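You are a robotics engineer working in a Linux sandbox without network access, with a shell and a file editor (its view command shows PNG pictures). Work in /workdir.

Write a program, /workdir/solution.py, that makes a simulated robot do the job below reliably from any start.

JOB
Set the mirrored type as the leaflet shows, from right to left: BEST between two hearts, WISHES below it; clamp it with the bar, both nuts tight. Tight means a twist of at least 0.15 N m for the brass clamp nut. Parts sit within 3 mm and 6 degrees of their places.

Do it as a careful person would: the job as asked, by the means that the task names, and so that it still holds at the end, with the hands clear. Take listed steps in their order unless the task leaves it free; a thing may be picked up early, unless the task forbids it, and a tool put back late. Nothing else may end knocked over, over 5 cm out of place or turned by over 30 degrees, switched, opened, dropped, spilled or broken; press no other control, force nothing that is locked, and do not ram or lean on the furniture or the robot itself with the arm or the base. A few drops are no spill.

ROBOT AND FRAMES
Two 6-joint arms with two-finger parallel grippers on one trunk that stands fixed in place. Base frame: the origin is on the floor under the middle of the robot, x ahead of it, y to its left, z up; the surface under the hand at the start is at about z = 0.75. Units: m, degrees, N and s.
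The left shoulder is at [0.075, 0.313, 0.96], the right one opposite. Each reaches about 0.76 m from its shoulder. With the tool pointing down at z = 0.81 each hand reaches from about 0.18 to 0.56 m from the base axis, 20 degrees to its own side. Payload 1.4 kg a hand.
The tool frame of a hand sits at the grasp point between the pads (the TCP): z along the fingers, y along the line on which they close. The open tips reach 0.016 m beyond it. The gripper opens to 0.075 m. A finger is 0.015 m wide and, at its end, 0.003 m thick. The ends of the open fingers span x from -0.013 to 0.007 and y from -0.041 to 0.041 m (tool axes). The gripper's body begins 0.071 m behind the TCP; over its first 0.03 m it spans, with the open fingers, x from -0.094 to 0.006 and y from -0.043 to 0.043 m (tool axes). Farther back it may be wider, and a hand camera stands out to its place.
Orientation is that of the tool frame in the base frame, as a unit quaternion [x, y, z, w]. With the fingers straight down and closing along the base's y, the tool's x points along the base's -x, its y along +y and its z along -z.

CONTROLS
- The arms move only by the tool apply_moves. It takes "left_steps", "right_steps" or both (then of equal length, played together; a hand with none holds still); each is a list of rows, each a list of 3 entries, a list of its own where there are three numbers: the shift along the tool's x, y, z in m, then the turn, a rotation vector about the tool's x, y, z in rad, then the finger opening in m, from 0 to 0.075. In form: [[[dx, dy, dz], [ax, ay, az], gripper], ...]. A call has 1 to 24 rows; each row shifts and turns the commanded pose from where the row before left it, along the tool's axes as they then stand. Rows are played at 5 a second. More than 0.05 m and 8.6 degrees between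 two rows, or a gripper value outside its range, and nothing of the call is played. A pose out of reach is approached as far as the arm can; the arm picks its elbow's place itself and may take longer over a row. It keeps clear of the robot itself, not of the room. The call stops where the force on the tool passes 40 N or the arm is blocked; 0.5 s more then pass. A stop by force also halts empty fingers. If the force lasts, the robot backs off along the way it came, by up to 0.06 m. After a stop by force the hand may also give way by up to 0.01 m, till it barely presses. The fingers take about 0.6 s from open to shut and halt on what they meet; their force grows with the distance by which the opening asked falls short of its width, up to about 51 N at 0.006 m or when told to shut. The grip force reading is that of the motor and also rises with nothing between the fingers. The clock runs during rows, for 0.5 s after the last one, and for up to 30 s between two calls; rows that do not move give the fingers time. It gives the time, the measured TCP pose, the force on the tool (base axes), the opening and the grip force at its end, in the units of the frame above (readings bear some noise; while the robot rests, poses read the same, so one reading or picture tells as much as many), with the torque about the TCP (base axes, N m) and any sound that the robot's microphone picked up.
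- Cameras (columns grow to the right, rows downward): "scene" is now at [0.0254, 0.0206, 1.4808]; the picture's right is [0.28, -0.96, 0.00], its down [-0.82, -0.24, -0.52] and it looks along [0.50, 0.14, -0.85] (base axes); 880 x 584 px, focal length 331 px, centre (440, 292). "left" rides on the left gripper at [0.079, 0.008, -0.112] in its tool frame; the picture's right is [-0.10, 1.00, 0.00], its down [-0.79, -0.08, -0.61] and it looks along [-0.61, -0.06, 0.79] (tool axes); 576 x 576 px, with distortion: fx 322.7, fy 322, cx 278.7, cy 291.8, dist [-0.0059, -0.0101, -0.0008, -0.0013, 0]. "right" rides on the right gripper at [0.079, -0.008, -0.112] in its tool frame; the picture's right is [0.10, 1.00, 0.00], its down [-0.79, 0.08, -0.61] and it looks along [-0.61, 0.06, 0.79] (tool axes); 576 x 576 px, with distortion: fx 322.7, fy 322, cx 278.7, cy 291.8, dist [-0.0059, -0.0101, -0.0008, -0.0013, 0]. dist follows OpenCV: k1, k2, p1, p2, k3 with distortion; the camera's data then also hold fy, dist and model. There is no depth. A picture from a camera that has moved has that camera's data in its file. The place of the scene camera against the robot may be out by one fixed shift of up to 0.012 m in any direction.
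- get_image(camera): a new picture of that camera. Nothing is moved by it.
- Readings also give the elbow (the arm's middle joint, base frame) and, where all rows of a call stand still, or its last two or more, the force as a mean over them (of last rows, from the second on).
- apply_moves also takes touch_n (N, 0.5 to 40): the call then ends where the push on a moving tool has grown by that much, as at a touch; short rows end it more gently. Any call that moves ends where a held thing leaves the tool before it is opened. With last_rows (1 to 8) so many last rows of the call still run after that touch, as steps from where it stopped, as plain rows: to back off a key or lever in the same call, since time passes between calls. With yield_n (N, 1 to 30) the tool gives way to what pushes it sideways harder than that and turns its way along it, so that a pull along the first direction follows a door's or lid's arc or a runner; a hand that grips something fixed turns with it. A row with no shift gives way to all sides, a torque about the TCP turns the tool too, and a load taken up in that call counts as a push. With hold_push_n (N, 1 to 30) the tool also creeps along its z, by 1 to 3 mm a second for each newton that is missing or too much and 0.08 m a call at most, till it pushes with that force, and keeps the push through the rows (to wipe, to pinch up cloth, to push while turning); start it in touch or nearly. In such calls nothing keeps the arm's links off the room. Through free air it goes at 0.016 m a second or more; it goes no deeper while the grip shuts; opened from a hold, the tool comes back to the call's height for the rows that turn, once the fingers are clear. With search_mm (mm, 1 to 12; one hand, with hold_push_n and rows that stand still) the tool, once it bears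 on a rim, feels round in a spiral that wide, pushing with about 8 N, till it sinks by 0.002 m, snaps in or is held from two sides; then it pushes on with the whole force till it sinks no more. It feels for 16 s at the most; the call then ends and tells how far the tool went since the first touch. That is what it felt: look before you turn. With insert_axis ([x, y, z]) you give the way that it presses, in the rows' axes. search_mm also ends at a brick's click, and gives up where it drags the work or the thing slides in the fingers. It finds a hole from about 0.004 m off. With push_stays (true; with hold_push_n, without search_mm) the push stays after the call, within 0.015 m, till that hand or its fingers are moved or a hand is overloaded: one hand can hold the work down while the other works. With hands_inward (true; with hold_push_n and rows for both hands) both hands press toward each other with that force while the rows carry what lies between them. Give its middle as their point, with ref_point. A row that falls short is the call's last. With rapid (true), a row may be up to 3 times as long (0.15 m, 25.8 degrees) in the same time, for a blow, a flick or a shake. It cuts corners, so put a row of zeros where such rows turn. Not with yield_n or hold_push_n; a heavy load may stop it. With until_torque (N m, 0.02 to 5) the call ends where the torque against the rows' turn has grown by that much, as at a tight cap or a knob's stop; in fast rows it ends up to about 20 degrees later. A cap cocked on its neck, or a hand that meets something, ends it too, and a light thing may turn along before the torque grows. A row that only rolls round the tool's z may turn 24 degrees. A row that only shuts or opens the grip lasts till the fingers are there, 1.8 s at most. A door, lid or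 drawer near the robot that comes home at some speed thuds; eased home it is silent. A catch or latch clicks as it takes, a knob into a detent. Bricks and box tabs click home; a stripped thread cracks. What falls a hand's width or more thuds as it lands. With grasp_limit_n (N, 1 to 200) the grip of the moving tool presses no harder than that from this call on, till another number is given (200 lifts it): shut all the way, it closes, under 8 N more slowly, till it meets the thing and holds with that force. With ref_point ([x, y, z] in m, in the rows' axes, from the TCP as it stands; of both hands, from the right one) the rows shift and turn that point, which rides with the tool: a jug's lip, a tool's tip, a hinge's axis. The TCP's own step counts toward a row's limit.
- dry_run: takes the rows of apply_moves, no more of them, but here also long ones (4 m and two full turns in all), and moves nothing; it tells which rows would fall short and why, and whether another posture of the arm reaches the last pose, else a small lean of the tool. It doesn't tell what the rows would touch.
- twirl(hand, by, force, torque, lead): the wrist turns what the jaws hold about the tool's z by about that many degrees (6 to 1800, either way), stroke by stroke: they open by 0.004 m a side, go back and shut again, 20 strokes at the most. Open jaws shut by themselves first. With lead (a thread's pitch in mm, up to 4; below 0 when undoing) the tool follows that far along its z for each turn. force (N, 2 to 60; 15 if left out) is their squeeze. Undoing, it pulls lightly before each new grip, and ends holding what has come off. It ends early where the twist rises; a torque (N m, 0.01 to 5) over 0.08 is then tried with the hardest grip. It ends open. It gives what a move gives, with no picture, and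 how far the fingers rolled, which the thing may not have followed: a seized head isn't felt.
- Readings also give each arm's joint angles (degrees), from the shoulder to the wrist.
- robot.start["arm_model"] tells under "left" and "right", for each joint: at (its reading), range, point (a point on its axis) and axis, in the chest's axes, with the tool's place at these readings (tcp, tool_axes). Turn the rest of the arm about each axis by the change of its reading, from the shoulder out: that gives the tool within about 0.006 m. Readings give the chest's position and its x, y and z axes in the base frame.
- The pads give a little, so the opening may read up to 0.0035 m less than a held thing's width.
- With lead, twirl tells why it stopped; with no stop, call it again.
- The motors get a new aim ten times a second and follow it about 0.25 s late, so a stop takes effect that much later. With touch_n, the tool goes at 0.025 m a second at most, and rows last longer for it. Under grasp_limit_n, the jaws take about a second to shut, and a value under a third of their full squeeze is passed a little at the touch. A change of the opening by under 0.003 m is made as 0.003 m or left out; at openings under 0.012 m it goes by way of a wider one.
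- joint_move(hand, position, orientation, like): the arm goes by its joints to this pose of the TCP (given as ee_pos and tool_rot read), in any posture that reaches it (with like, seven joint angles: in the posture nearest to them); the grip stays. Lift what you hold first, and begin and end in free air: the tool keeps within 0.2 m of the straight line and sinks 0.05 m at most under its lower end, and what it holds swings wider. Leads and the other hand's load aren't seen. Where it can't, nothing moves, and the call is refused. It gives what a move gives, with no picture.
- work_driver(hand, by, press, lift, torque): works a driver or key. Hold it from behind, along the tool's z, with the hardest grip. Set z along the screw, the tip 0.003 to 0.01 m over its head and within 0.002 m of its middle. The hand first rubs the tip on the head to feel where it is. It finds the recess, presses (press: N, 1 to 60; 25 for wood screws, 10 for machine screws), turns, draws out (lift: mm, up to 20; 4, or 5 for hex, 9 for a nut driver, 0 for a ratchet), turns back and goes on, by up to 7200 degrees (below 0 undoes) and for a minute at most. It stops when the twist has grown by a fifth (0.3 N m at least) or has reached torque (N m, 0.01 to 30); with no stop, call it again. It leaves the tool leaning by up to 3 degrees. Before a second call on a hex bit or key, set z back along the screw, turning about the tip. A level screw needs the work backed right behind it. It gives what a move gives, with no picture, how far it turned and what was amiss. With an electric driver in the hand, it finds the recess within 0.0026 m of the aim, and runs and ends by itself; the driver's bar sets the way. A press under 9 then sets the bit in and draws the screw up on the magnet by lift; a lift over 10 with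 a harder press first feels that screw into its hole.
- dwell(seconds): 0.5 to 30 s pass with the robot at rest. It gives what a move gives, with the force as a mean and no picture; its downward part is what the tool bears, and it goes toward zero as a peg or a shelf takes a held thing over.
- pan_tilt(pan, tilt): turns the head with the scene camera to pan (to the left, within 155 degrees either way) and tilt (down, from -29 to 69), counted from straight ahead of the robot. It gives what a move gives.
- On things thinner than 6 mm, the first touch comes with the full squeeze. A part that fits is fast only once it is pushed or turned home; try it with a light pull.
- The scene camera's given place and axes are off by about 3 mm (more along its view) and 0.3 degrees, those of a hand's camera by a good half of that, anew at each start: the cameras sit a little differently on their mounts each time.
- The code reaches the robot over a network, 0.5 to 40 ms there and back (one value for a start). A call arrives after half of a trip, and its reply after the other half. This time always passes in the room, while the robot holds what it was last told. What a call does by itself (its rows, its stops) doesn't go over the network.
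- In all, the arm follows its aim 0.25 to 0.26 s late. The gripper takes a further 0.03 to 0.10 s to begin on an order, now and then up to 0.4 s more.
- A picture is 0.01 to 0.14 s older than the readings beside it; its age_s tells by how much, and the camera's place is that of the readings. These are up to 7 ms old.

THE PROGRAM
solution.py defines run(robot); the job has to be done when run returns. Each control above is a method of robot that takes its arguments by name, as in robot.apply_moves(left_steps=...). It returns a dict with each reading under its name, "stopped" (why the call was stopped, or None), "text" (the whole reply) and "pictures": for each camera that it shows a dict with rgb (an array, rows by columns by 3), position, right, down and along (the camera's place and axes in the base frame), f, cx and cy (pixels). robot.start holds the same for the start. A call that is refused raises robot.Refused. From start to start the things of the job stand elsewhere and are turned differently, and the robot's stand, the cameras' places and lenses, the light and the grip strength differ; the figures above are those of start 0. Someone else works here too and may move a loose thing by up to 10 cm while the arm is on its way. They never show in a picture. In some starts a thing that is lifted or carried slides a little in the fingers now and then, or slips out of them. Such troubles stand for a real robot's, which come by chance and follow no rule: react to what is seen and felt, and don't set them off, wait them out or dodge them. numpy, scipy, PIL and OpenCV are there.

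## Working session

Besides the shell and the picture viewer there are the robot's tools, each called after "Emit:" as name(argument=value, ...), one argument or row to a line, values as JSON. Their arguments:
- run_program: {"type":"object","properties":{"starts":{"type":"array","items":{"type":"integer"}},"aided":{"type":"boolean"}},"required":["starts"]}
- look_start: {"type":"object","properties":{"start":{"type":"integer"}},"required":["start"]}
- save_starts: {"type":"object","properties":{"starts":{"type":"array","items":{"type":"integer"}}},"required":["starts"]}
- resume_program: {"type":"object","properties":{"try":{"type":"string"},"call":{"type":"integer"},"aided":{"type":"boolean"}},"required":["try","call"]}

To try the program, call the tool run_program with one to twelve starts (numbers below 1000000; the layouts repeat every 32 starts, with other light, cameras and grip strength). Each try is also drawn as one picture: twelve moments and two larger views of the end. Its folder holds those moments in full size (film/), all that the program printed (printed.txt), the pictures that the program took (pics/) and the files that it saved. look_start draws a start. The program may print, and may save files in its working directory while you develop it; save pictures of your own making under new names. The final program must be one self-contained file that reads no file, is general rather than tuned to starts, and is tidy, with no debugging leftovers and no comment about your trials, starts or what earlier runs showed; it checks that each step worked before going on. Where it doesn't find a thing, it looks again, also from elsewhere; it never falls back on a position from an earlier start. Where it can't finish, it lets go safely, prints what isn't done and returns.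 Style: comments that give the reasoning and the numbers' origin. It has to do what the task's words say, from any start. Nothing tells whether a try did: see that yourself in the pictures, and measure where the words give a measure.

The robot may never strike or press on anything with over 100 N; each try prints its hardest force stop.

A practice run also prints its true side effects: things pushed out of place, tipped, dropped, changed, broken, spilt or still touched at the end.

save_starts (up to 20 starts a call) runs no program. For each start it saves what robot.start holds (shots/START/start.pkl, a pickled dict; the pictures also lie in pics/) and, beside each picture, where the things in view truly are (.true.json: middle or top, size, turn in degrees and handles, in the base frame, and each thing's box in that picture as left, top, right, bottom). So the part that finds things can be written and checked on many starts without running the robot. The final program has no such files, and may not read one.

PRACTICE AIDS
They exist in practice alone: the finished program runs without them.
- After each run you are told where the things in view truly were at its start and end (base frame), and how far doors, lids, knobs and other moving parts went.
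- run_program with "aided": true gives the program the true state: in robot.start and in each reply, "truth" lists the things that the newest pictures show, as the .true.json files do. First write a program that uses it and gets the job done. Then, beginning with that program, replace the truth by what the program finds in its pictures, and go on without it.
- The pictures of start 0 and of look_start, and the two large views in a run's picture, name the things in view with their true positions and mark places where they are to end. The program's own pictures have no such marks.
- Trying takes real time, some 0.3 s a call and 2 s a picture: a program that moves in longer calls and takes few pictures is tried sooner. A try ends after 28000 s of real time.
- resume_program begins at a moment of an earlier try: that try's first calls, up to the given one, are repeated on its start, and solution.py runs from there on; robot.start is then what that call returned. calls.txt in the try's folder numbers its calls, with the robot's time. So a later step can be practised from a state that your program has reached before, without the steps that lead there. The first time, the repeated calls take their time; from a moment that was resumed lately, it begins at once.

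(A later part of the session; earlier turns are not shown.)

```bash
cd /workdir && cat src/m_type.py src/n_bar.py
```

```text
# ---------------------------------------------------------------- setting the type
# A pocket is only 0.35 mm a side larger than a block's foot, less than the arm can be steered to. So
# the block comes down tilted, with one corner first and some millimetres inside the pocket. It is
# pushed into the pocket's corner, set upright and pressed home. That corner is the near left one:
# the block then leans away from those already set.

SEAT = 9.5 * MM                                        # a set block's middle over the chase's top
CORNER = np.array([-FOOT_HALF, WIDTH_HALF, -15]) * MM
LETTER_PLAY = 1.6                                      # mm; a set letter shows no farther from its place
INSIDE = np.array([4.5, 4.5])                          # mm; along y it may just brush the next block


def seat(k):
    return pose(pos=POCKETS[k] + SEAT * EZ)


def full_tilt(world, k):
    """Degrees about x and y. With these the corner sinks 3.5 mm before the foot meets the far rims.
    The 4 mm to a block on the left leave room for less."""
    return np.array([7 if k % 6 < 5 and k + 1 in world.type else 12, 9])


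def cornered(k, inside, height, tilt, twist=0.0):
    """A block's pose in the chase's frame: its leading corner so many mm inside of its place and over
    the chase's top."""
    R = about(EZ, twist) @ about(EX, -tilt[0]) @ about(EY, -tilt[1])
    corner = POCKETS[k] + CORNER * [1, 1, 0] + np.array([inside[0], -inside[1], height]) * MM
    return pose(R, corner - R @ CORNER)


def setting_costs(hands, world, part, k):
    """Of each grip for setting the block in pocket k; an I may go in either way round."""
    grips, options = GRIPS[Block], []
    across = grips.widths == Block.jaws[0].width * MM      # only across the body is there room for the fingers
    for turn in (np.eye(4), HALF_TURN)[:1 + (part.glyph in ("I", None))]:
        T, besides = world.chase @ seat(k) @ turn, np.full(grips.costs.shape, np.inf)
        # The fingers widen toward the hand, and 3 mm off they would come down on the next block.
        spare = finger_room(T @ grips.tools[across], (2 * BODY_HALF - 6) * MM, world.type_boxes) / MM
        besides[across] = np.where(spare > 1.5, np.clip((4 - spare) / 3, 0, 1), np.inf)
        tilted = world.chase @ cornered(k, INSIDE, 0, full_tilt(world, k)) @ turn @ grips.tools
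        options.append(grip_costs(hands, world, part, T, 6 * MM, besides)
                       + 0.5 * np.array([strain(hand, tilted) for hand in hands]) + 1.2 * obliqueness(hands[0], tilted) ** 6)
    return np.min(options, 0)


def see_chase(view, world, hand):
    """Updates world.seen to what this view shows, and tells whether it showed the chase."""
    filled = list(world.type)
    bodies = [one for k in filled for one in placed(seat(k), Block.shape)]
    bare = chase_edges(2.5 * MM, filled)

    def edges(eye):
        found = [bare(eye)]
        for k in filled:
            block = Block(None)
            block.glyph = TEXT[k]
            own = block.edges(eye - seat(k)[:3, 3])
            found.append(own[own[:, 2] > 0] + np.append(seat(k)[:3, 3], np.zeros(4)))
        found = np.concatenate(found)
        return found[in_sight(found[:, :3], eye, bodies)] if bodies else found

    hidden = world.studs + [one for part in world.parts if not (part.home and isinstance(part, Block)) for one in part.boxes]
    if hand.part is not None:
        hidden += placed(view.tool @ inv(hand.grip), hand.part.shape)
    view, fits = view.without(hidden), []
    # From close by, the fit's radius of 6 pixels is only 2 mm.
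    for shift in sorted(square(4 * MM, 4 * MM) @ [EX, EY], key=np.linalg.norm):
        fits.append(fit_pose([view], edges, shifted(world.seen, shift), loose((3, 3, 1.5), 0.4), (6, 4, 3, 2, 2), world.seen))
        if fits[-1][1] > 0.75:
            break
    T, share, count = max(fits, key=lambda f: f[1])
    dbg('   chase', (T - world.chase)[:3, 3] * 1000, '%.2f' % share, count, len(fits))
    if share > 0.5 and count > 40:
        world.seen = T
    return world.seen is T


def letter_miss(view, T, glyph):
    """How far, in mm, the letter shows from where the pose T puts it; nan where it is hidden."""
    px = view.project(apply(T, FACE))
    if not view.sees(px[8:-8, 8:-8], 1).all():
        return np.nan
    match = cv2.matchTemplate(view.sample(view.smooth[..., 1], px), TEMPLATES[glyph], cv2.TM_CCOEFF_NORMED)
    peak = np.unravel_index(match.argmax(), match.shape) - (np.array(match.shape) - 1) / 2
    return np.hypot(*peak) * FACE_STEP / MM if match.max() > 0.65 else 9.0


def type_misses(view, world, hand):
    """By pocket. Seen from 30 degrees aside, a block that stands on the rim shows 3.5 mm off."""
    if not see_chase(view, world, hand):
        return {}
    misses = {k: letter_miss(view, world.seen @ seat(k), TEXT[k]) for k in world.type}
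    dbg('   misses', ' '.join('%d:%.1f' % m for m in misses.items()))
    return {k: miss for k, miss in misses.items() if np.isfinite(miss)}


class Letter:
    """A letter alone, as a kind of part for sweep."""

    def __init__(self, glyph):
        self.coarse = LETTER_EDGES[glyph] - np.append(LETTER_TOP * MM * EZ, np.zeros(4))

    @staticmethod
    def visible(edges, eye):
        return np.ones((len(eye), len(edges)), bool)


def find_displaced(views, world, block):
    """Looks near its pocket for a block that may stand on the rim or lean in it. Between its neighbours
    little shows but its letter, which tells where it is; its tilt is then tried out. Returns the support."""
    face = pose(pos=LETTER_TOP * MM * EZ)
    home = world.seen @ seat(block.pocket) @ face
    views = showing(views, home[:3, 3], 6)
    if not views:
        return 0.0
    for view in views:
        trace(view)
    moves = np.array([(x, y, z) for x, y in square(16, 1) for z in (-2, 0, 2, 4, 6, 8)]) * MM
    poses = np.array([home @ pose(about(EZ, turn)) for turn in range(-20, 21, 10)])
    scores = sweep(views, Letter(block.glyph), poses, moves)
    turn, move = np.unravel_index(scores.argmax(), scores.shape)
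    trials = []
    for tilt in square(15, 15):
        trial = copy.copy(block)
        trial.pose = shifted(poses[turn], moves[move]) @ pose(rotation(np.radians([*tilt, 0]))) @ inv(face)
        trial.screens = world.type_boxes
        trial.pose = fit_pose(views, trial.edges, trial.pose, loose(3, 10), (4, 3, 3, 2))[0]
        trials.append((support(trial, views), trial.pose))
    merit, block.pose = max(trials, key=lambda trial: trial[0])
    return merit


# Rows of the push into the corner: force in N, and the corner's aim. Wood on steel has a friction of
# about 1, so a slanting push would stick at the first wall: it goes left first, then toward the robot.
CORNER_PUSH = [((0, 1.5, -3), (4.5, 3)), ((0, 3, -3), (4.5, 0.5)), ((0, 4.5, -3), (4.5, -2)), ((-1, 6, -3), (3.5, -3)),
               ((-2.5, 4.5, -3), (2, -2)), ((-4, 3, -3), (0, -1)), ((-5.5, 2, -3), (-2, 0)), ((-6, 2, -3), (-3, 0)),
               ((-4.5, 4.5, -3), (-1, -1)), ((-4, 4, -3), (0, 0))]
# Rows that set it upright and press it home: force, the corner's height, share of the tilt, twist.
RIGHTING = [((-3, 3, -3), -4, 0.8, 0), ((-3, 3, -3), -4, 0.6, 0), ((-3, 3, -3), -4, 0.4, 0), ((-3, 3, -3), -5, 0.25, 0),
            ((-2, 2, -4), -5, 0.1, 0), ((-1, 1, -6), -6, 0, 0), ((0, 0, -8), -6, 0, 2), ((0, 0, -8), -6, 0, -2),
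            ((0, 0, -10), -6, 0, 0), ((0, 0, -10), -6, 0, 0)] + [((0, 0, -3), -6, 0, 0)] * 3


def set_block(hand, world, k):
    part, tilt = hand.part, full_tilt(world, k)
    if part.glyph == "I":
        tools = np.array([world.chase @ cornered(k, INSIDE, 0, tilt) @ turn @ hand.grip for turn in (np.eye(4), HALF_TURN)])
        costs = strain(hand, tools) + crowding(world, lifted(tools, 4 * MM), hand.width, part)
        hand.grip = HALF_TURN @ hand.grip if costs[1] < costs[0] else hand.grip

    def tool(inside, height):
        return world.seen @ cornered(k, inside, height, tilt) @ hand.grip

    def pressing(force, inside, height, share=1.0, twist=0.0):
        block = world.seen @ cornered(k, inside, height, share * tilt, twist)
        point = apply(block, CORNER * ([1, 1, 1] if share else [0, 0, 1]))
        return hand.bearing(block @ hand.grip, point, world.seen[:3, :3] @ force)

    def corner():
        return (apply(inv(world.seen) @ hand.pose @ inv(hand.grip), CORNER) - POCKETS[k] - CORNER * [1, 1, 0]) / MM

    hand.travel(tool((2, 0), 32), world)
    for aside in ((0, 0), (0, 2), (2, 0), (0, -2), (-1.5, 0)):
        view = hand.look()
        merit = check_held(hand, view, world)
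        see_chase(view, world, hand)
        inside = INSIDE + aside
        # It passes the top of its neighbour, 24 mm high, without coming closer to it.
        hand.steer(tool(inside * [1, 0], 24))
        for where, height in ((inside * [1, 0.2], 13), (inside, 4)):
            if hand.steer(tool(where, height)) > 6 * MM:
                raise Failure(f"something was in the way of the {part.name}")
        dbg('   hover', '%.2f' % merit, (inv(tool(inside, 4)) @ hand.pose)[:3, 3] * 1000)
        note(hand, 'above', world.seen, k)
        hand.play([pressing((0, 0, 0), inside, height) for height in (1, -2, -4, -6, -6.5)])
        note(hand, 'land', world.seen, k)
        if corner()[2] < 0:
            hand.play([pressing(force, where, -3.5) for force, where in CORNER_PUSH])
            note(hand, 'corner', world.seen, k)
            hand.play([pressing(force, (0, 0), *rest) for force, *rest in RIGHTING])
            note(hand, 'press', world.seen, k)
            view = hand.look()
            see_chase(view, world, hand)
            merit = check_held(hand, view, world)
            off = (inv(world.seen @ seat(k)) @ view.tool @ inv(hand.grip))[:3, 3] / MM
            dbg('   verdict', '%.1f' % corner()[2], off, '%.1f %.2f' % (np.hypot(*off[:2]), merit))
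            # On the rim it would stand 6 mm higher, and the next pocket is 24 mm away.
            if off[2] < 2.8 and np.hypot(*off[:2]) < 6:
                break
        # Straight up, and clear of the next block, which friction would lift out.
        here = hand.biased(hand.pose)
        clear = shifted(here, np.clip(-corner()[1] - 1, 0, 4) * MM * EY + 3 * MM * EZ)
        hand.play(hand.line(hand.aim, here) + hand.line(here, clear, 0.003) + hand.line(clear, shifted(clear, 0.03 * EZ), 0.008))
        hand.go(hand.biased(tool((2, 0), 32)))
    else:
        raise Failure(f"the {part.name} didn't go into its pocket")
    part.pose, part.pocket, part.home = world.chase @ seat(k), k, True
    world.parts.append(part)
    let_go(hand, hand.width, 6 * MM)
# ---------------------------------------------------------------- the bar
# It is held near one end. That end's hole goes over its stud first, whose tapered tip finds it from
# 1.7 mm off. As the bar is then levelled, the rows of type lead the other hole to its stud.

STUD_HEIGHT = (STUD_TOP_Z - CHASE_Z) / MM
NEAR_HOLE = np.array([0, STUD_Y / MM - BAR_GRIP, -4]) * MM
BAR_SEAT = 2                                           # mm; its underside lies on the blocks' feet


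def spot_bar(view, world):
    """Where the head's camera may show the bar, a dark red strip: the pixels of its two ends."""
    outline = rectangle(11 * MM, 120 * MM, 0)
    edges = np.concatenate([edge_points(outline, kind, 10 * MM) for kind in (DARKER, REDDER)])
    guesses = [world.chase @ pose(about(EZ, yaw), [x, y, 0]) for x in (-0.14, -0.02, 0.1) for y in np.arange(-0.24, 0.25, 0.12)
               for yaw in range(0, 180, 3)]
    T = search_picture(view, guesses, 26, lambda eye: edges)[0]
    return view.project(apply(T, [[0, 0.12, 0], [0, -0.12, 0]]))


def bar_between(a, b):
    along = unit(a - b)
    across = unit(np.cross(along, EZ))
    return pose(np.stack([across, along, np.cross(across, along)], 1), (a + b) / 2 + along * BAR_GRIP * MM)


def fit_bar(views, world, starts):
    """The bar that fits these close views best, with its support as its merit."""
    views = [view.without([one for part in world.parts for one in part.boxes if one[0][2, 3] > starts[0][2, 3]]) for view in views]
    for view in views:
        trace(view)
    bars = [Bar(T) for T in starts]
    for bar in bars:
        bar.pose = fit_pose(views, bar.edges, bar.pose, loose(8, 4), (10, 7, 5, 3, 2))[0]
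    bar = max(bars, key=lambda bar: support(bar, views))
    bar.pose = slid(views, bar.pose, 40)
    bar.merit = refine(bar, views)
    # If it lies level, its height is known better from what it lies on: the rests, the board or the desk.
    ends = apply(bar.pose, [[0, 0, 0], OTHER_END[:3, 3]])
    for z in (CHASE_Z, BOARD_Z + 4 * MM, DESK_Z + 4 * MM):
        if np.abs(ends[:, 2] - z).max() < 4 * MM:
            bar.pose = bar_between(*(ends * [1, 1, 0] + z * EZ))
            bar.merit = refine(bar, views, loose((3, 3, 0.1), (0.05, 0.05, 2)))
    return bar


def over_studs(side, height, tilt=0.0, aside=(0, 0), twist=0.0):
    """The bar's pose in the chase's frame: the nearer hole so many mm over the chase's top and beside
    the stud on this side, and the far end raised by tilt degrees."""
    R = about(EZ, twist + 90 * (1 - side)) @ about(EX, -tilt)
    return pose(R, np.array([aside[0], side * STUD_Y / MM + aside[1], height]) * MM - R @ NEAR_HOLE)


def laying_costs(hands, world, bar):
    """Of each grip for laying the bar. Fingers that come tipped don't always turn it square, and its
    hole then binds on the stud, so it had better be put down nearer and taken again."""
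    seats = [world.chase @ over_studs(side, BAR_SEAT + 1) for side in (1, -1)]
    costs = np.min([grip_costs(hands, world, bar, T, 6 * MM) for T in seats], 0)
    costs += 1.5 * obliqueness(hands[0], seats[0] @ GRIPS[Bar].tools) ** 2
    return np.repeat(costs[..., ::len(Bar.tips)], len(Bar.tips), -1) + 0.3 * np.abs(np.tile(Bar.tips, len(Bar.depths)))


def lay_bar(hand, world):
    bar = hand.part
    side = min((1, -1), key=lambda s: strain(hand, (world.chase @ over_studs(s, BAR_SEAT) @ hand.grip)[None])[0])

    def tool(*where):
        return world.seen @ over_studs(side, *where) @ hand.grip

    def pressing(push, *where):
        return hand.bearing(tool(*where), apply(world.seen @ over_studs(side, *where), NEAR_HOLE), -push * EZ)

    def hole_height():
        return apply(inv(world.seen) @ hand.pose @ inv(hand.grip), NEAR_HOLE)[2] / MM

    def note_(tag):
        rel = inv(world.seen) @ hand.pose @ inv(hand.grip)
        dbg('   ' + tag, (apply(rel, NEAR_HOLE) - [0, side * STUD_Y, 0]) * 1000, (apply(rel @ OTHER_END, NEAR_HOLE) + [0, side * STUD_Y, 0]) * 1000, np.degrees(rotvec(over_studs(side, 0)[:3, :3].T @ rel[:3, :3])), hand.opening, truth(hand, 'bar'))

    hand.travel(tool(STUD_HEIGHT + 22, 8), world)
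    for aside in ((0, 0), (0, 0), (0, -2), (0, 2), (1.5, 0), (-1.5, 0)):
        for height in (15, 9):
            hand.steer(tool(STUD_HEIGHT + height, 8, aside))
        view = hand.look()
        dbg('   held', check_held(hand, view, world))
        see_chase(view, world, hand)
        hand.steer(tool(STUD_HEIGHT + 3, 8, aside))
        note_('hover')
        hand.play([pressing(push, height, 8, aside) for push, height in ((0, 22), (0, 20), (0.5, 18), (1, 17), (2, 16), (2, 16))])
        note_('land')
        if hole_height() < STUD_HEIGHT - 1.5:
            hand.play([pressing(2, height, tilt) for height, tilt in ((14, 7), (12, 6), (10, 5), (8, 4), (6, 3), (4, 2), (2, 1), (2, 0), (2, 0))])
            note_('level')
            hand.play([pressing(4, 2, tilt, (0, 0), twist) for tilt, twist in ((-1, 1.5), (-1, -1.5), (-1, 0), (0, 0), (0, 0))])
            note_('press')
            if hole_height() < BAR_SEAT + 5:
                break
        hand.go(hand.biased(tool(STUD_HEIGHT + 22, 8)), shift=0.01)
    else:
        raise Failure("the bar didn't go over its stud")
    bar.pose, bar.home = world.chase @ over_studs(side, BAR_SEAT), True
    world.parts.append(bar)
    let_go(hand, hand.width, 6 * MM)
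```

```bash
cd /workdir && cat src/o_nuts.py src/y_job.py src/z_run.py
```

```text
# ---------------------------------------------------------------- the nuts
# A hand that points straight down hardly reaches the studs, so it may lean, and it turns the nut in
# strokes round the stud's axis rather than round its own. Heights are those of a nut's middle.

NUT_START = STUD_HEIGHT + 5      # mm; it lies on the stud's tip
NUT_CAUGHT = 20.8                # the tip has centred it, and it lies on the thread's first turn
NUT_SEAT = BAR_SEAT + 8 + 5      # it lies on the bar
PITCH = 1.0                      # mm a turn
NUT_WIDTH = 24 * MM
TIGHT = 0.28                     # N m as read; 0.15 are asked for, and friction adds 0.05 to 0.1
JAW_STEP = 15                    # degrees between a nut's jaws
FLIP = pose(about(EX, 180))


def on_stud(side, height, yaw=0.0, aside=(0, 0)):
    return pose(about(EZ, yaw), np.array([aside[0], side * STUD_Y / MM + aside[1], height]) * MM)


def strokes(costs):
    """From costs by hand and heading, those of clockwise strokes by length (1 to 10 steps), hand and first heading."""
    worst = np.maximum.accumulate([np.roll(costs, step, 1) for step in range(11)])[1:]
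    return worst + (3.0 / np.arange(1, 11)).reshape(-1, *[1] * costs.ndim)


def arc(start, end):
    """The turns of a stroke's rows, the first being that of its beginning."""
    return np.linspace(start, end, int(abs(end - start) / 7.6) + 2)


def starting_costs(hands, world, nut, side):
    """Of each grip for putting the nut on the stud and giving it a first stroke, either face up."""
    options = []
    for flip in (np.eye(4), FLIP):
        T = world.chase @ on_stud(side, NUT_CAUGHT) @ flip
        costs = grip_costs(hands, world, nut, T) + 1.5 * obliqueness(hands[0], T @ GRIPS[Nut].tools) ** 2
        options.append(strokes(costs).min((0, 2), keepdims=True)[0] + 0 * GRIPS[Nut].widths[:, None, None])
    return np.min(options, 0)


def start_nut(hand, world, side):
    """If the nut lands beside the stud's tip, the first stroke makes it wander till it drops over it."""
    nut = hand.part
    if hand.grip[2, 2] > 0:
        hand.grip = FLIP @ hand.grip
    tools = np.array([world.chase @ on_stud(side, NUT_CAUGHT, yaw) @ hand.grip for yaw in range(0, 360, JAW_STEP)])
    costs = strokes((strain(hand, tools) + crowding(world, tools, hand.width + SLACK, nut))[None])[:, 0]
    if not np.isfinite(costs.min()):
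        raise Failure("there is no room to put the nut on")
    steps, first = np.unravel_index(costs.argmin(), costs.shape)
    first, length = first * JAW_STEP, (steps + 1) * JAW_STEP
    dbg('   first stroke', first, length, costs.min())

    def tool(height, turn, aside=(0, 0)):
        return world.seen @ on_stud(side, height, first - turn, aside) @ hand.grip

    def pressing(push, *where):
        return hand.bearing(tool(*where), apply(world.seen, [0, side * STUD_Y, STUD_HEIGHT * MM]), -push * EZ)

    def caught():
        return (inv(world.seen) @ hand.pose @ inv(hand.grip))[2, 3] / MM < (NUT_START + NUT_CAUGHT) / 2

    def note_(tag):
        rel = inv(world.seen) @ hand.pose @ inv(hand.grip)
        dbg('   ' + tag, (rel[:3, 3] - [0, side * STUD_Y, 0]) * 1000, rel[:3, 2], '%.1f' % heading(rel[:3, 0]), hand.opening, hand.reply[hand.name + '_ft_torque'], truth(hand, 'nut'), hand.reply.get('sound'))

    hand.travel(tool(NUT_START + 25, 0), world)
    for aside in ((0, 0), (0, 0), (2, 0), (-2, 0), (0, 2), (0, -2)):
        for height in (16, 9):
            hand.steer(tool(NUT_START + height, 0, aside))
        view = hand.look()
        dbg('   held', check_held(hand, view, world))
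        see_chase(view, world, hand)
        hand.steer(tool(NUT_START + 3, 0, aside))
        note_('hover')
        hand.play([pressing(push, NUT_START + height, 0, aside) for height, push in ((1, 0), (-1, 0), (-2, 1), (-3, 2), (-3, 2.5))])
        note_('land')
        early = caught()
        try:
            hand.play([pressing(2.5, NUT_START - 3, turn, aside) for turn in arc(0, length)[1:]])
        except Failure:
            if not (hand.holding and caught()):
                raise
        note_('forth')
        # A nut that has taken the thread doesn't follow a light pull. The joints' friction eats 5 mm of it.
        before = hand.pose
        hand.go(hand.biased(shifted(before, 13 * MM * EZ)), shift=0.005)
        note_('pull')
        if hand.pose[2, 3] < before[2, 3] + 3.5 * MM:
            break
        hand.play(hand.line(hand.aim, hand.biased(tool(NUT_START + 20, length)), 0.01)
                  + [hand.joints(hand.biased(tool(NUT_START + 25, turn)))[0] for turn in arc(length, 0)[1:]])
    else:
        raise Failure("the nut didn't go onto its stud")
    nut.side, nut.height, nut.home = side, NUT_CAUGHT - PITCH * length / (360 if early else 720), True
    nut.pose = world.chase @ on_stud(side, nut.height)
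    world.parts.append(nut)
    let_go(hand, hand.width)


def choose_strokes(hands, world, nut):
    """The hand, its grip at a stroke's beginning, and the stroke's length in degrees."""
    costs = strokes(grip_costs(hands, world, nut, world.chase @ on_stud(nut.side, NUT_CAUGHT)))
    if not np.isfinite(costs.min()):
        raise Failure("there is no room to turn the nut")
    steps, h, j, k, v = np.unravel_index(costs.argmin(), costs.shape)
    return hands[h], GRIPS[Nut].tools[j, k, v], (steps + 1) * JAW_STEP


def turn_nut(hand, world, nut, grip, length, down_to):
    """Turns the nut till it is tight or, by the count of its turns, down to that height. Returns
    the twist that it has withstood three times."""
    gap, twists = NUT_WIDTH + SLACK + 2 * MM, [0.0] * 3

    def tool(turn, lift=0.0):      # the fingertips stay 2.5 mm over the bar
        return world.seen @ on_stud(nut.side, max(nut.height, NUT_SEAT + 0.5) + lift, -turn) @ grip

    def at(turn, lift=0.0):
        return hand.joints(hand.biased(tool(turn, lift)))[0]

    def note_(tag):
        rel = inv(world.seen) @ hand.pose @ inv(grip)
        dbg('   ' + tag, '%.1f' % -heading(rel[:3, 0]), rel[:3, 3] * 1000 - [0, nut.side * 108, 0], 'dq6 %.2f' % np.degrees(hand.q - inverse(hand.name, hand.command)[0])[5], 'M', hand.reply[hand.name + '_ft_torque'][2], hand.reply[hand.name + '_gripper_force'], hand.opening, [t for t in truth(hand, 'clamp') if abs(t[0][1] - 108 * nut.side) < 9 or abs(t[0][1]) < 9] if tag[0] != 's' else '', hand.reply.get('sound'))

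    hand.travel(tool(0, 30), world, gap)
    for lift in (18, 10):
        hand.steer(tool(0, lift))
    for stroke in itertools.count():
        if stroke % 5 == 0:
            see_chase(hand.look(), world, hand)
            hand.steer(tool(0, 4))
        end, turn, loaded = min(length, (nut.height - down_to) / PITCH * 360), 0.0, 0
        # The seat is soft: the twist builds up over half a turn. There it is read every few degrees, and the
        # grip is taken anew before the fingers, which slip at 0.3 to 0.5 N m, have rolled off the rim.
        free = nut.height - PITCH * end / 360 > NUT_SEAT + 0.3
        if not free:
            hand.steer(tool(0, 1))
        path = [at(0, 1), at(0), at(0), 0.0]
        while turn < end and loaded < 4 and sorted(twists)[-3] < TIGHT:
            turns = arc(turn, end if free else min(end, turn + (12 if max(twists[-3:]) > 0.17 else 30)))
            hand.play(path + [at(ahead) for ahead in turns[1:]])
            if not -4 * MM < hand.opening - NUT_WIDTH < 1.5 * MM:
                empty = hand.opening < NUT_WIDTH / 2
                let_go(hand, NUT_WIDTH)
                raise Lost(nut) if empty else Failure("the fingers didn't close on the nut")
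            path, turn = [], turns[-1]
            twists.append(hand.reply[hand.name + "_ft_torque"][2])
            loaded += twists[-1] > 0.17
            note_('stroke %d %.2f' % (stroke, nut.height - PITCH * turn / 360))
        nut.height -= PITCH * turn / 360
        if sorted(twists)[-3] >= TIGHT or nut.height < down_to + 0.05 or stroke > 30:
            break
        hand.steer(tool(0, 4), gap, by_way_of=[tool(back, 5) for back in arc(turn, 0)[:-1]])
    hand.play([gap] + hand.line(hand.aim, lifted(hand.aim, HOVER), 0.015))
    note_('end')
    return sorted(twists)[-3]
# ---------------------------------------------------------------- the job

class Missing(Failure):
    """A part hasn't turned up in any search."""


def anywhere(part):
    """The costs of going home for a part that only has to get out of the way."""
    return np.zeros((len(HANDS),) + GRIPS[type(part)].costs.shape)


class Job:
    def __init__(self, robot):
        self.robot, self.world = robot, None
        self.hands = [Hand(robot, name) for name in HANDS]
        self.busy = None
        self.searches = 0                     # of the whole desk
        self.tried = collections.Counter()    # how often a hand has taken a block to a pocket

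    def use(self, hand):
        """Only one arm is over the desk's middle at a time."""
        for other in self.hands:
            if other is not hand:
                other.park(self.world)
        if hand is not None and hand is not self.busy:
            hand.reply = max((one.reply for one in self.hands), key=lambda reply: reply["clock"])
            hand.resync()
        self.busy = hand

    def prepare(self):
        for hand in self.hands:
            hand.play(hand.swing(hand.q, hand.joints(hand.parking)[0]))
            hand.parked = True
        self.world = World(find_chase(self.robot))
        for hand in self.hands:
            self.use(hand)
            calibrate(hand, self.world)

    def look_at(self, spots, most):
        """Views of these spots, each taken with the arm on its side."""
        views, middle = [], self.world.chase[1, 3] / 2
        self.world.unseen = placed(self.world.chase, [box((-250, -420, -50), (190, 420, 22))])
        try:
            for hand in sorted(self.hands, key=lambda h: h.parked):
                own = spots[(spots[:, 1] - middle) * hand.side >= 0]
                if len(own) > 0.2 * len(spots):
                    self.use(hand)
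                    hand.tag = 'survey'
                    views += look_over(hand, self.world, own, most=most)
        finally:
            self.world.unseen = []
        return views

    def search(self, spots, most=12):
        found = discover(self.look_at(spots, most), self.world, spots)
        dbg('   found', [(p.name, '%.2f' % p.merit, ((inv(self.world.chase) @ p.pose)[:2, 3] * 1000).round().astype(int).tolist()) for p in found])
        return found

    def search_desk(self):
        """The first search leaves out the chase, and each one the leaflet."""
        spots = desk_grid(self.world.chase, (-0.23, 0.16), (-0.39, 0.39))
        x, y, _ = apply(inv(self.world.chase), spots).T
        self.searches += 1
        self.search(spots[((x < 0.11) | (y < 0.17)) & ((np.abs(x) > 0.06) | (np.abs(y) > 0.13) | (self.searches > 1))])

    def search_near(self, point):
        """Someone may have moved a thing by 10 cm, and a dropped one rolls about as far."""
        x, y, _ = apply(inv(self.world.chase), point)
        self.search(desk_grid(self.world.chase, (max(x - 0.12, -0.24), min(x + 0.12, 0.17)), (y - 0.12, y + 0.12)), most=5)

    def loose(self, kind, glyph=None):
        """The parts that may be the wanted one: unread blocks are stood up till the letter shows.
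        Where there is none, or only a doubtful one, the desk is searched again."""
        while True:
            parts = [part for part in self.world.parts if isinstance(part, kind) and not part.home]
            sure = [part for part in parts if part.merit > 0.45]
            for some in (sure, parts)[:1 + (self.searches > 3)]:
                wanted = [part for part in some if part.glyph == glyph] or [part for part in some if part.glyph is None]
                if wanted:
                    return wanted
            if self.searches > 5:
                raise Missing(f"no {glyph or kind.__name__.lower()} was found")
            self.search_desk()

    def search_bar(self):
        """The head's camera shows roughly where it is, and a hand's camera how it lies."""
        for pan, tilt in HEAD_AIMS:
            self.use(None)
            self.robot.pan_tilt(pan=pan, tilt=tilt)
            overview = View(self.robot.get_image(camera="scene")["pictures"]["scene"])
            ends = spot_bar(overview, self.world)
            # Each end may lie on the desk, on the board, on the rests or on the type.
            options = [[overview.on_plane(end, CHASE_Z + z * MM) for z in (0, -17, -8, 28)] for end in ends]
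            bar = fit_bar(self.look_at(np.linspace(options[0][0], options[1][0], 9), 4), self.world,
                          [bar_between(a, b) for a, b in itertools.product(*options)])
            dbg('   bar %.2f' % bar.merit, (inv(self.world.chase) @ bar.pose)[:3, 3] * 1000, bar.pose[:3, 1], bar.pose[:3, 2])
            if bar.merit > 0.5:
                self.world.parts.append(bar)
                return bar
        raise Failure("the bar was not found")

    def recover(self, failure):
        """Frees the busy hand and finds out where the part in question is now."""
        hand, lost, where = self.busy, None, None
        over_chase = hand is not None and self.world.floor(hand.pose[:3, 3]) > BOARD_Z
        if isinstance(failure, Lost):
            lost, where = failure.part, failure.part.pose[:3, 3]
            self.world.parts.remove(lost)
            self.world.doubts.append(lost.pose)
        if hand is not None:
            if hand.part is not None and not hand.holding:
                lost, where, hand.part = hand.part, hand.pose[:3, 3], None
            if hand.part is None and hand.gap == 0:
                hand.play([max(hand.opening, 0.02) + SLACK])
            if hand.pose[2, 3] < CHASE_Z + 0.06:
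                hand.go(lifted(hand.aim, HOVER), shift=0.015)
            if hand.part is not None:
                put_down(set_aside(hand, self.world), self.world)
        if over_chase:      # blocks may have been pushed out of their pockets, or something may lie there
            self.proofread()
            self.search(apply(self.world.chase, POCKETS), 4)
        if lost is not None and not isinstance(lost, Bar):
            self.search_near(where)

    def attempt(self, step, moves, failures=8):
        """Repeats a step till it reports that it is done, or has had so many moves or failures."""
        for _ in range(moves):
            try:
                if step():
                    return
            except Changed as changed:
                dbg('   changed:', changed)
            except Failure as failure:
                failures -= 1
                if failures < 0 or isinstance(failure, Missing):
                    raise
                for _ in range(3):
                    dbg('   FAIL:', failure)
                    try:
                        self.recover(failure)
                        break
                    except Failure as again:
                        failure = again
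        raise Failure("it took too many moves")

    def bring(self, parts, homing, direct=True):
        """Makes the best next move with one of these parts. Returns the hand if it now holds the part
        ready to go home, or None after a stopover."""
        moves = [(plan(self.hands, self.world, part, homing(part), direct), part) for part in parts]
        move, part = min(moves, key=lambda m: m[0].cost + 10 * max(0.0, 0.65 - m[1].merit))
        if not np.isfinite(move.cost):
            raise Lost(part, "is out of reach")
        C = self.world.chase
        dbg('##', part.name, move.hand.name, 'cost %.2f' % move.cost, 'at', ((inv(C) @ part.pose)[:3, 3] * 1000).round(), 'up', part.pose[2, :3], 'z', (part.pose @ move.approach)[2, :3], 'w %.1f' % (move.width * 1000), 'home' if move.stopover is None else ('stop', ((inv(C) @ move.stopover)[:2, 3] * 1000).round(), move.release[2, :3]), 't=%d' % max(h.reply['clock'] for h in self.hands))
        self.use(move.hand)
        move.hand.tag = 'take'
        take(move, self.world, part)
        dbg('   took %.2f' % part.merit, (inv(move.hand.grip) @ move.grip)[:3, 3] * 1000, '%.1f' % angle(move.hand.grip, move.grip), move.hand.opening)
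        if move.stopover is None:
            return move.hand
        move.hand.tag = 'put'
        put_down(move, self.world)
        dbg('   put', part.name, '%.2f' % part.merit, (part.pose - move.stopover)[:3, 3] * 1000, '%.1f' % angle(part.pose, move.stopover))
        return None

    # ---- the steps; each call makes one move and tells whether the step is done

    def fetch(self):
        """Parts behind the board can't be reached past the set type, so they come to the front first."""
        later = copy.copy(self.world)
        later.behind = later.behind + [one for k in range(12) for one in placed(later.chase @ seat(k), Block.shape)]
        for part in self.world.parts:
            wanted = not isinstance(part, Bar) and part.glyph in TEXT + [None] and part.merit > 0.6
            if wanted and apply(inv(later.chase), part.pose[:3, 3])[0] > CHASE_HALF[0]:
                now, then = (grip_costs(self.hands, world, part, part.pose).min() for world in (self.world, later))
                if np.isfinite(now) and then > now + 0.3:
                    self.bring([part], anywhere, direct=False)
                    return False
        return True

    def clear(self):
        """Takes off the chase what has fallen onto it or has left its pocket."""
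        for part in self.world.parts:
            place = apply(inv(self.world.chase), part.pose[:3, 3])
            if not part.home and not isinstance(part, Bar) and (np.abs(place[:2]) < CHASE_HALF).all():
                self.bring([part], anywhere, direct=False)
                return False
        return True

    def fill(self):
        """Sets the first block that is missing; in the end all are looked over once more."""
        if not self.clear():
            return False
        empty = [k for k in range(12) if k not in self.world.type]
        if not empty:
            return self.proofread()
        k = empty[0]
        tried = np.array([1.5 * self.tried[hand, k] for hand in self.hands]).reshape(-1, 1, 1, 1)
        hand = self.bring(self.loose(Block, TEXT[k]), lambda part: setting_costs(self.hands, self.world, part, k) + tried)
        if hand is not None:
            hand.tag = 'set%d' % k
            self.tried[hand, k] += 1
            set_block(hand, self.world, k)
            hand.tag = 'proof'
            hand.travel(shifted(hand.aim, 0.015 * EZ - 0.11 * EX), self.world)
            misses = type_misses(hand.look(), self.world, hand)
            dbg('   SET', k, truth_of(hand, self.world.chase, k))
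            if k not in misses or max(misses.values()) > LETTER_PLAY:
                self.proofread()
            checkpoint(self, 'fill%d' % k)
        return False

    def proofread(self):
        """Looks at the type from several sides, and tells whether all of it sits in its pockets.
        A block that doesn't is loose again."""
        world, misses, good = self.world, collections.defaultdict(list), True
        views = self.look_at(apply(world.chase, POCKETS)[list(world.type)], 4) if world.type else []
        for view in views:
            for k, miss in type_misses(view, world, self.busy).items():
                misses[k].append(miss)
        doubtful = [world.type[k] for k, seen in misses.items() if np.median(seen) > LETTER_PLAY]
        for block in doubtful:
            block.home = False
        for block in doubtful:
            block.merit = find_displaced(views, world, block)
            home = world.seen @ seat(block.pocket)
            dbg('   displaced', block.name, block.pocket, '%.2f' % block.merit, (inv(home) @ block.pose)[:3, 3] * 1000, np.degrees(rotvec((inv(home) @ block.pose)[:3, :3])))
            block.home = block.merit > 0.5 and distance(block.pose, home) < 2.2 * MM and angle(block.pose, home) < 5
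            good = good and block.home
        gone = [block for block in doubtful if block.merit <= 0.5]
        world.parts = [part for part in world.parts if part not in gone]
        if gone:
            self.search_near(np.mean([block.pose[:3, 3] for block in gone], 0))
        return good

    def clamp(self):
        bar = next((part for part in self.world.parts if isinstance(part, Bar)), None) or self.search_bar()
        if bar.home:
            return self.check_bar(bar)
        costs = []
        for _ in range(2):
            bar.pose = bar.pose @ OTHER_END
            costs.append((grip_costs(self.hands, self.world, bar, bar.pose) + laying_costs(self.hands, self.world, bar)).min())
        bar.pose = bar.pose @ OTHER_END if costs[0] < costs[1] else bar.pose
        hand = self.bring([bar], lambda part: laying_costs(self.hands, self.world, part))
        if hand is not None:
            hand.tag = 'bar'
            lay_bar(hand, self.world)
        return False

    def check_bar(self, bar):
        """An end that has stayed on its stud's tip lies 19 mm too high."""
        self.world.parts.remove(bar)
        views = self.look_at(apply(self.world.chase, [[0, y * STUD_Y, 0] for y in (-1, -0.8, 0.8, 1)]), 2)
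        starts = [self.world.chase @ over_studs(side, BAR_SEAT, tilt) for side, tilt in ((1, 0), (1, 5), (-1, 5))]
        seen = fit_bar(views, self.world, starts)
        ends = apply(inv(self.world.chase) @ seen.pose, [NEAR_HOLE, apply(OTHER_END, NEAR_HOLE)]) / MM
        dbg('   bar check %.2f' % seen.merit, ends.ravel(), truth(self.busy, 'bar'))
        if seen.merit > 0.4 and ends[:, 2].max() < BAR_SEAT + 8 and np.abs(np.abs(ends[:, :2]) - [0, STUD_Y / MM]).max() < 5:
            self.world.parts.append(bar)
            return True
        if seen.merit > 0.5:
            self.world.parts.append(seen)
        return False

    def screw(self, side, tight):
        """One nut alone would lever the bar up on the other side, so the first is only run down at first."""
        nut = next((part for part in self.world.parts if isinstance(part, Nut) and part.home and part.side == side), None)
        if nut is None:
            hand = self.bring(self.loose(Nut), lambda part: starting_costs(self.hands, self.world, part, side))
            if hand is not None:
                hand.tag = 'nut'
                start_nut(hand, self.world, side)
            return False
        hand, grip, length = choose_strokes(self.hands, self.world, nut)
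        dbg('## turn', side, hand.name, length, grip[:3, 2], grip[:3, 3] * 1000, 't=%d' % max(h.reply['clock'] for h in self.hands))
        self.use(hand)
        hand.tag = 'turn'
        nut.height = max(nut.height, NUT_SEAT - 1)
        twist = turn_nut(hand, self.world, nut, grip, length, NUT_SEAT + (-3 if tight else 0.4))
        return twist > 0.8 * TIGHT or (not tight and nut.height < NUT_SEAT + 0.5)

    # ---- the job's parts

    def survey(self):
        self.search_bar()
        self.search_desk()
        self.attempt(self.fetch, 14)

    def set_type(self):
        self.attempt(self.fill, 90, 25)

    def lay_bar(self):
        self.attempt(self.clamp, 20)

    def tighten(self):
        for side, tight in ((-1, False), (1, True), (-1, True)):
            self.attempt(lambda: self.screw(side, tight), 20)

    def finish(self):
        """Puts down what is still held and takes both hands out of the way."""
        if self.world is not None:
            if self.busy is not None and (self.busy.part is not None or self.busy.gap == 0):
                self.recover(None)
            self.use(None)
def run(robot):
    job = Job(robot)
    steps = [("finding the chase", job.prepare), ("finding the parts", job.survey), ("setting the type", job.set_type),
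             ("laying the bar", job.lay_bar), ("tightening the nuts", job.tighten)]
    try:
        while steps:
            steps[0][1]()
            steps.pop(0)
        print("The type is set and clamped, and both nuts are tight.")
    except (Failure, robot.Refused) as failure:
        print(f"Not done: {', '.join(name for name, _ in steps)} ({failure}).")
    try:
        job.finish()
    except (Failure, robot.Refused) as failure:
        print(f"Not done: clearing the hands ({failure}).")
```

```bash
cd /workdir && cat dev/t70.py dev/x_main.py dev/devlog.py dev/lib.py dev/sum.sh dev/keep.sh; ls runs | tail -12
```

```text
from lib import *
def world_at(run,R,i):
    C=pickle.load(open(f'/workdir/runs/{run}/C.pkl','rb'))['C'];r=R[i];W=World(C);W.seen=r['seen']
    for kind,T,glyph in r['parts']:
        p=globals()[kind](T);p.glyph=glyph
        for j in range(12):
            if kind=='Block' and distance(T,C@seat(j))<1e-5: p.home=True;p.pocket=j
        W.parts.append(p)
    return W
if __name__=='__main__':
  ims=[]
  for run,a,b,ks in (('027_start10',178,181,(6,7,8)),('027_start2',49,52,(1,0))):
    R=load_views(run);W=world_at(run,R,a);V=[mkview(r) for r in R[a:b]];B=[W.type[k] for k in ks]
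    off=np.append(W.chase[:2,3]-CH[np.argmin(np.linalg.norm(CH-W.chase[:2,3],axis=1))],0)
    for b_ in B: b_.home=False
    for b_ in B:
        t0=time.time();m=find_displaced(V,W,b_);rel=inv(W.seen@seat(b_.pocket))@b_.pose
        t=min([t for t in R[b]['truth'] if 'block' in t['name'] and 'centre' in t],key=lambda t:np.linalg.norm(t['centre']+off-b_.pose[:3,3]))
        print(b_.name,'%.2f'%m,rel[:3,3]*1000,np.degrees(rotvec(rel[:3,:3])),(t['centre']+off-(W.seen@seat(b_.pocket))[:3,3])*1000,t['tilt'],t['yaw'],'%.1fs'%(time.time()-t0))
    for v in V:
        im=canvas(v,3)
        for b_ in B: dots(im,v,apply(b_.pose,b_.edges(apply(inv(b_.pose),v.camera[:3,3]))[:,:3]),(0,255,0),3,0)
        c=np.clip(((v.project(B[0].pose[:3,3])+.5)*3).astype(int),150,1570);ims.append(im[c[1]-150:c[1]+150,c[0]-150:c[0]+150])
  cv2.imwrite('/tmp/a.png',np.hstack(ims))
import traceback
def _prepare(self):
    H,C=dev_setup(self.robot,{h.name:h for h in self.hands});self.world=World(C);_JOB.append(self)
Job.prepare=_prepare
def _with_cp(name,label):
    f=getattr(Job,name)
    def g(self,*a):
        r=f(self,*a)
        if r is not False: checkpoint(self,label+''.join(str(x) for x in a))
        return r
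    setattr(Job,name,g)
for _n,_l in (('survey','survey'),('set_type','type'),('lay_bar','bar'),('screw','screw')): _with_cp(_n,_l)
_run=run
_print=print
def run(robot):
    global print
    print=lambda *a,**k: _print(*a,**k) if k else (_print(*a),_print('>>',*a,file=_TXT))
    try:
        if robot.start['clock']>1:
            job=dev_restore(robot);st=job.stage
            try:
                if st.startswith(('survey','fill')): job.set_type()
                if st.startswith(('survey','fill','type')): job.lay_bar()
                job.tighten();print('DONE')
            except Failure as e: print('GAVE UP',e)
            job.finish()
        else: _run(robot)
    except Exception: dbg(traceback.format_exc());raise
import pickle, builtins
_LOG=[];_JOB=[]
_TXT=open('dev.txt','w',buffering=1)
def dbg(*a):
    with np.printoptions(precision=2,suppress=True,linewidth=200): print(*a,file=_TXT)
_look=Hand.look
def _logged_look(self,*a,**k):
    v=_look(self,*a,**k)
    v.index=len(_LOG)
    rec=dict(hand=self.name,camera=v.camera.copy(),tool=v.tool.copy(),given=v.given,q=v.q,gap=self.opening,errors=self.errors.copy(),mount=self.mount,focal=v.focal,centre=v.centre,dist=v.dist,tag=getattr(self,'tag',''),clock=self.reply['clock'],truth=self.reply.get('truth'))
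    if _JOB: rec['parts']=[(type(p).__name__,p.pose.copy(),p.glyph) for p in _JOB[0].world.parts]+([(type(self.part).__name__,v.tool@inv(self.grip),self.part.glyph)] if self.part is not None else [])
    if _JOB: rec['seen']=_JOB[0].world.seen
    rec['grip']=self.grip if self.part is not None else None;rec['width']=self.width
    _LOG.append(rec)
    rec['png']=cv2.imencode('.png',v.rgb[...,::-1],[cv2.IMWRITE_PNG_COMPRESSION,1])[1]
    with open('views.pkl','ab') as f: pickle.dump(rec,f)
    rec.pop('png')
    return v
Hand.look=_logged_look
import os
def dev_job(robot):
    job=Job(robot);H,C=dev_setup(robot,{h.name:h for h in job.hands});job.world=World(C);_JOB.append(job)
    return job
def dev_setup(robot,H=None):
    """calibration cached per start"""
    key='/workdir/dev/cache/%s.pkl'%'_'.join('%.4f'%x for x in list(robot.start['pictures']['left']['position'])+list(robot.start['pictures']['scene']['position']))
    H=H or {n:Hand(robot,n) for n in HANDS}
    for h in H.values(): h.play(h.swing(h.q,h.joints(h.parking)[0]));h.parked=True
    if os.path.exists(key):
        C,st=pickle.load(open(key,'rb'))
        for n in HANDS: H[n].errors,H[n].samples=st[n];H[n].margin=TRAVEL_MARGIN
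    else:
        C=find_chase(robot)
        for h in H.values(): h.tag='calib'; calibrate(h,World(C)); h.park(World(C)); h.tag=''; dbg(h.name,len(h.samples),np.degrees(h.errors[:6]),h.errors[6:9]*1000,np.degrees(h.errors[9:12]),h.errors[12:15]*1000)
        pickle.dump((C,{n:(H[n].errors,H[n].samples) for n in HANDS}),open('cache_'+os.path.basename(key),'wb'))
    pickle.dump(dict(C=C),open('C.pkl','wb'))
    return H,C
_play=Hand.play
def _logged_play(self,*a,**k):
    r=_play(self,*a,**k)
    with open('moves.pkl','ab') as f: pickle.dump(dict(hand=self.name,q=self.q,cmd=inverse(self.name,self.command)[0],F=self.reply[self.name+'_ft_force'],M=self.reply[self.name+'_ft_torque'],stopped=self.reply["stopped"],tag=getattr(self,'tag',''),clock=self.reply['clock'],gap=self.opening),f)
    return r
Hand.play=_logged_play

CH=np.array([(.455,.04),(.505,.04),(.505,-.01),(.505,-.11),(.505,.09),(.455,.09),(.555,-.06)])
def true_chase(C): return np.append(CH[np.argmin(np.linalg.norm(CH-C[:2,3],axis=1))],CHASE_Z)
def truth_of(hand,C,k,reach=.015):
    P=true_chase(C)+POCKETS[k]+[0,0,.009]
    tr=[t for t in hand.reply.get('truth') or [] if 'block' in t['name'] and 'centre' in t and np.linalg.norm(np.array(t['centre'])-P)<reach]
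    return [(t['name'].split()[-3],((np.array(t['centre'])-P)*1000).round().astype(int).tolist(),t['tilt'],t['yaw']) for t in tr]
def note(hand,tag,chase,k):
    rel=inv(chase)@hand.pose@inv(hand.grip)
    tr=[t for t in truth_of(hand,chase,k,.04) if np.linalg.norm(np.array(t[1])-(rel[:3,3]-seat(k)[:3,3])*1000)<9]
    dbg('   '+tag.ljust(6),((apply(rel,CORNER)-POCKETS[k]-CORNER*[1,1,0])*1000).round(1),'rot',np.degrees(rotvec(rel[:3,:3])).round(1),*[('err',(np.array(t[1])-(rel[:3,3]-seat(k)[:3,3])*1000).round(1).tolist(),t[1:]) for t in tr])

import types
def truth(hand,word):
    c=true_chase(_JOB[0].world.chase)
    return [(((np.array(t['centre'])-c)*1000).round().astype(int).tolist(),t['tilt'],t['yaw']) for t in hand.reply.get('truth') or [] if word in t['name'] and 'centre' in t]

def checkpoint(job,name):
    st=dict(hands=[{k:v for k,v in h.__dict__.items() if k not in('robot','blank','part','reply')}|dict(part=None if h.part is None else (type(h.part).__name__,h.part.__dict__)) for h in job.hands],
            parts=[(type(p).__name__,p.__dict__) for p in job.world.parts],searches=job.searches,name=name,C=job.world.chase,seen=job.world.seen,clock=max(h.reply['clock'] for h in job.hands),
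            start={'pictures':{h.name:dict(f=h.blank.focal[0],fy=h.blank.focal[1],cx=h.blank.centre[0]+.5,cy=h.blank.centre[1]+.5,dist=h.blank.dist,right=h.blank.given[:3,0],down=h.blank.given[:3,1],along=h.blank.given[:3,2],position=h.blank.given[:3,3]) for h in job.hands},
                   **{h.name+'_ee_pos':h.blank.tool[:3,3] for h in job.hands},**{h.name+'_tool_rot':Rotation.from_matrix(h.blank.tool[:3,:3]).as_quat() for h in job.hands}})
    pickle.dump(st,open('cp_%s.pkl'%name,'wb'));dbg('CHECKPOINT',name,'t=%.1f'%st['clock'])
def dev_restore(robot,force=None):
    import glob
    best=None
    for f in sorted(glob.glob('/workdir/runs/*/cp_*.pkl')):
        st=pickle.load(open(f,'rb'))
        if abs(st['clock']-robot.start['clock'])<.3 and all(np.linalg.norm(h['command'][:3,3]-robot.start[h['name']+'_ee_pos'])<.02 for h in st['hands']): best=st;dbg('restored',f)
    st=pickle.load(open(force,'rb')) if force else best
    for p in st['start']['pictures'].values(): p.setdefault('rgb',np.zeros((576,576,3),np.uint8))
    job=Job(types.SimpleNamespace(start=st['start']));job.robot=robot
    def mk(kind,d):
        p=globals()[kind](None);p.__dict__.update(d);return p
    W=job.world=World(st['C']);W.seen=st['seen'];W.parts=[mk(*p) for p in st['parts']]
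    pickle.dump(dict(C=st['C']),open('C.pkl','wb'))
    for h,d in zip(job.hands,st['hands']):
        h.__dict__.update(d);h.robot=robot;h.reply=robot.start;h.part=None if d['part'] is None else mk(*d['part'])
        if not h.parked: job.busy=h
    job.searches=st.get('searches',1);job.stage=st.get('name')
    _JOB.append(job);return job
import glob as _g
for _f in sorted(_g.glob('/workdir/src/*.py')): exec(compile(open(_f).read(),_f,'exec'))
import pickle,json,sys,time,glob,os
from mont import mont
np.set_printoptions(precision=2,suppress=True,linewidth=170)
def load_views(run):
    out=[]
    with open(glob.glob(f'/workdir/runs/{run}/views.pkl')[0],'rb') as f:
        while True:
            try: out.append(pickle.load(f))
            except EOFError: return out
def mkview(r):
    g=r['given']
    v=View(dict(rgb=cv2.imdecode(r['png'],1)[...,::-1].copy(),f=r['focal'][0],fy=r['focal'][1],cx=r['centre'][0]+.5,cy=r['centre'][1]+.5,dist=r['dist'],right=g[:3,0],down=g[:3,1],along=g[:3,2],position=g[:3,3]),r['camera'])
    v.tool=r['tool'];v.q=r['q'];v.rec=r
    hide_hand(v,r['gap'])
    return v
def canvas(v,s=2): return cv2.resize(v.rgb[...,::-1],None,fx=s,fy=s,interpolation=cv2.INTER_CUBIC)
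def dots(im,v,P,col=(0,255,0),s=2,r=1):
    for p in v.project(P).reshape(-1,2): cv2.circle(im,tuple(np.rint((p+.5)*s-.5).astype(int).tolist()),r,col,-1) if r else im.__setitem__(tuple(np.clip(np.rint((p[::-1]+.5)*s-.5).astype(int),0,np.array(im.shape[:2])-1)),col)
    return im
def load_all(path):
    out=[]
    with open(path,'rb') as f:
        while True:
            try: out.append(pickle.load(f))
            except EOFError: return out
CH=np.array([(.455,.04),(.505,.04),(.505,-.01),(.505,-.11),(.505,.09),(.455,.09),(.555,-.06)])
def dataset(run):
    R=load_views(run);C=pickle.load(open(f'/workdir/runs/{run}/C.pkl','rb'))['C']
    off=np.append(C[:2,3]-CH[np.argmin(np.linalg.norm(CH-C[:2,3],axis=1))],0)
    T={}
    s=int(run.split('start')[1])%32
    ts=[t for c in ('scene','left','right') for t in json.load(open(f'/workdir/shots/{s}/pics/000_{c}.true.json'))['things']]+[t for r in R for t in r['truth'] or []]
    for t in ts:
        if 'size' in t and ('block' in t['name'] or 'nut' in t['name']):
            t=dict(t);t['p']=np.array(t['centre'])+off;t['short']=t['name'].replace(' type block','').replace('letter ','').replace('brass clamp ','')
            if not any(u['name']==t['name'] and np.linalg.norm(u['p']-t['p'])<.004 for u in T.values()): T[len(T)]=t
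    return [r for r in R if r['tag']=='survey'],C,list(T.values())
SURVEYS=['014_start%d'%s for s in (0,1,2,3,4,5,6,7,8,10,13,14)]
def dbg(*a): pass
#!/bin/sh
# sum.sh RUNPREFIX : counts per start
for d in /workdir/runs/$1*; do f=$d/dev.txt; echo "$(basename $d) moves $(grep -c '^##' $f) tries $(grep -c verdict $f) set $(grep -c SET $f) changed $(grep -c changed $f) fail $(grep -c FAIL $f) $(tail -1 $f | cut -c1-80)"; done
for f in /workdir/runs/*/cache_*.pkl; do [ $f -nt /workdir/dev/cache.stamp ] && b=$(basename $f) && cp $f /workdir/dev/cache/${b#cache_}; done; touch /workdir/dev/cache.stamp
023_start0
024_start0
025_start0
026_start0
027_start0
027_start1
027_start10
027_start14
027_start2
027_start3
027_start7
027_start9
```

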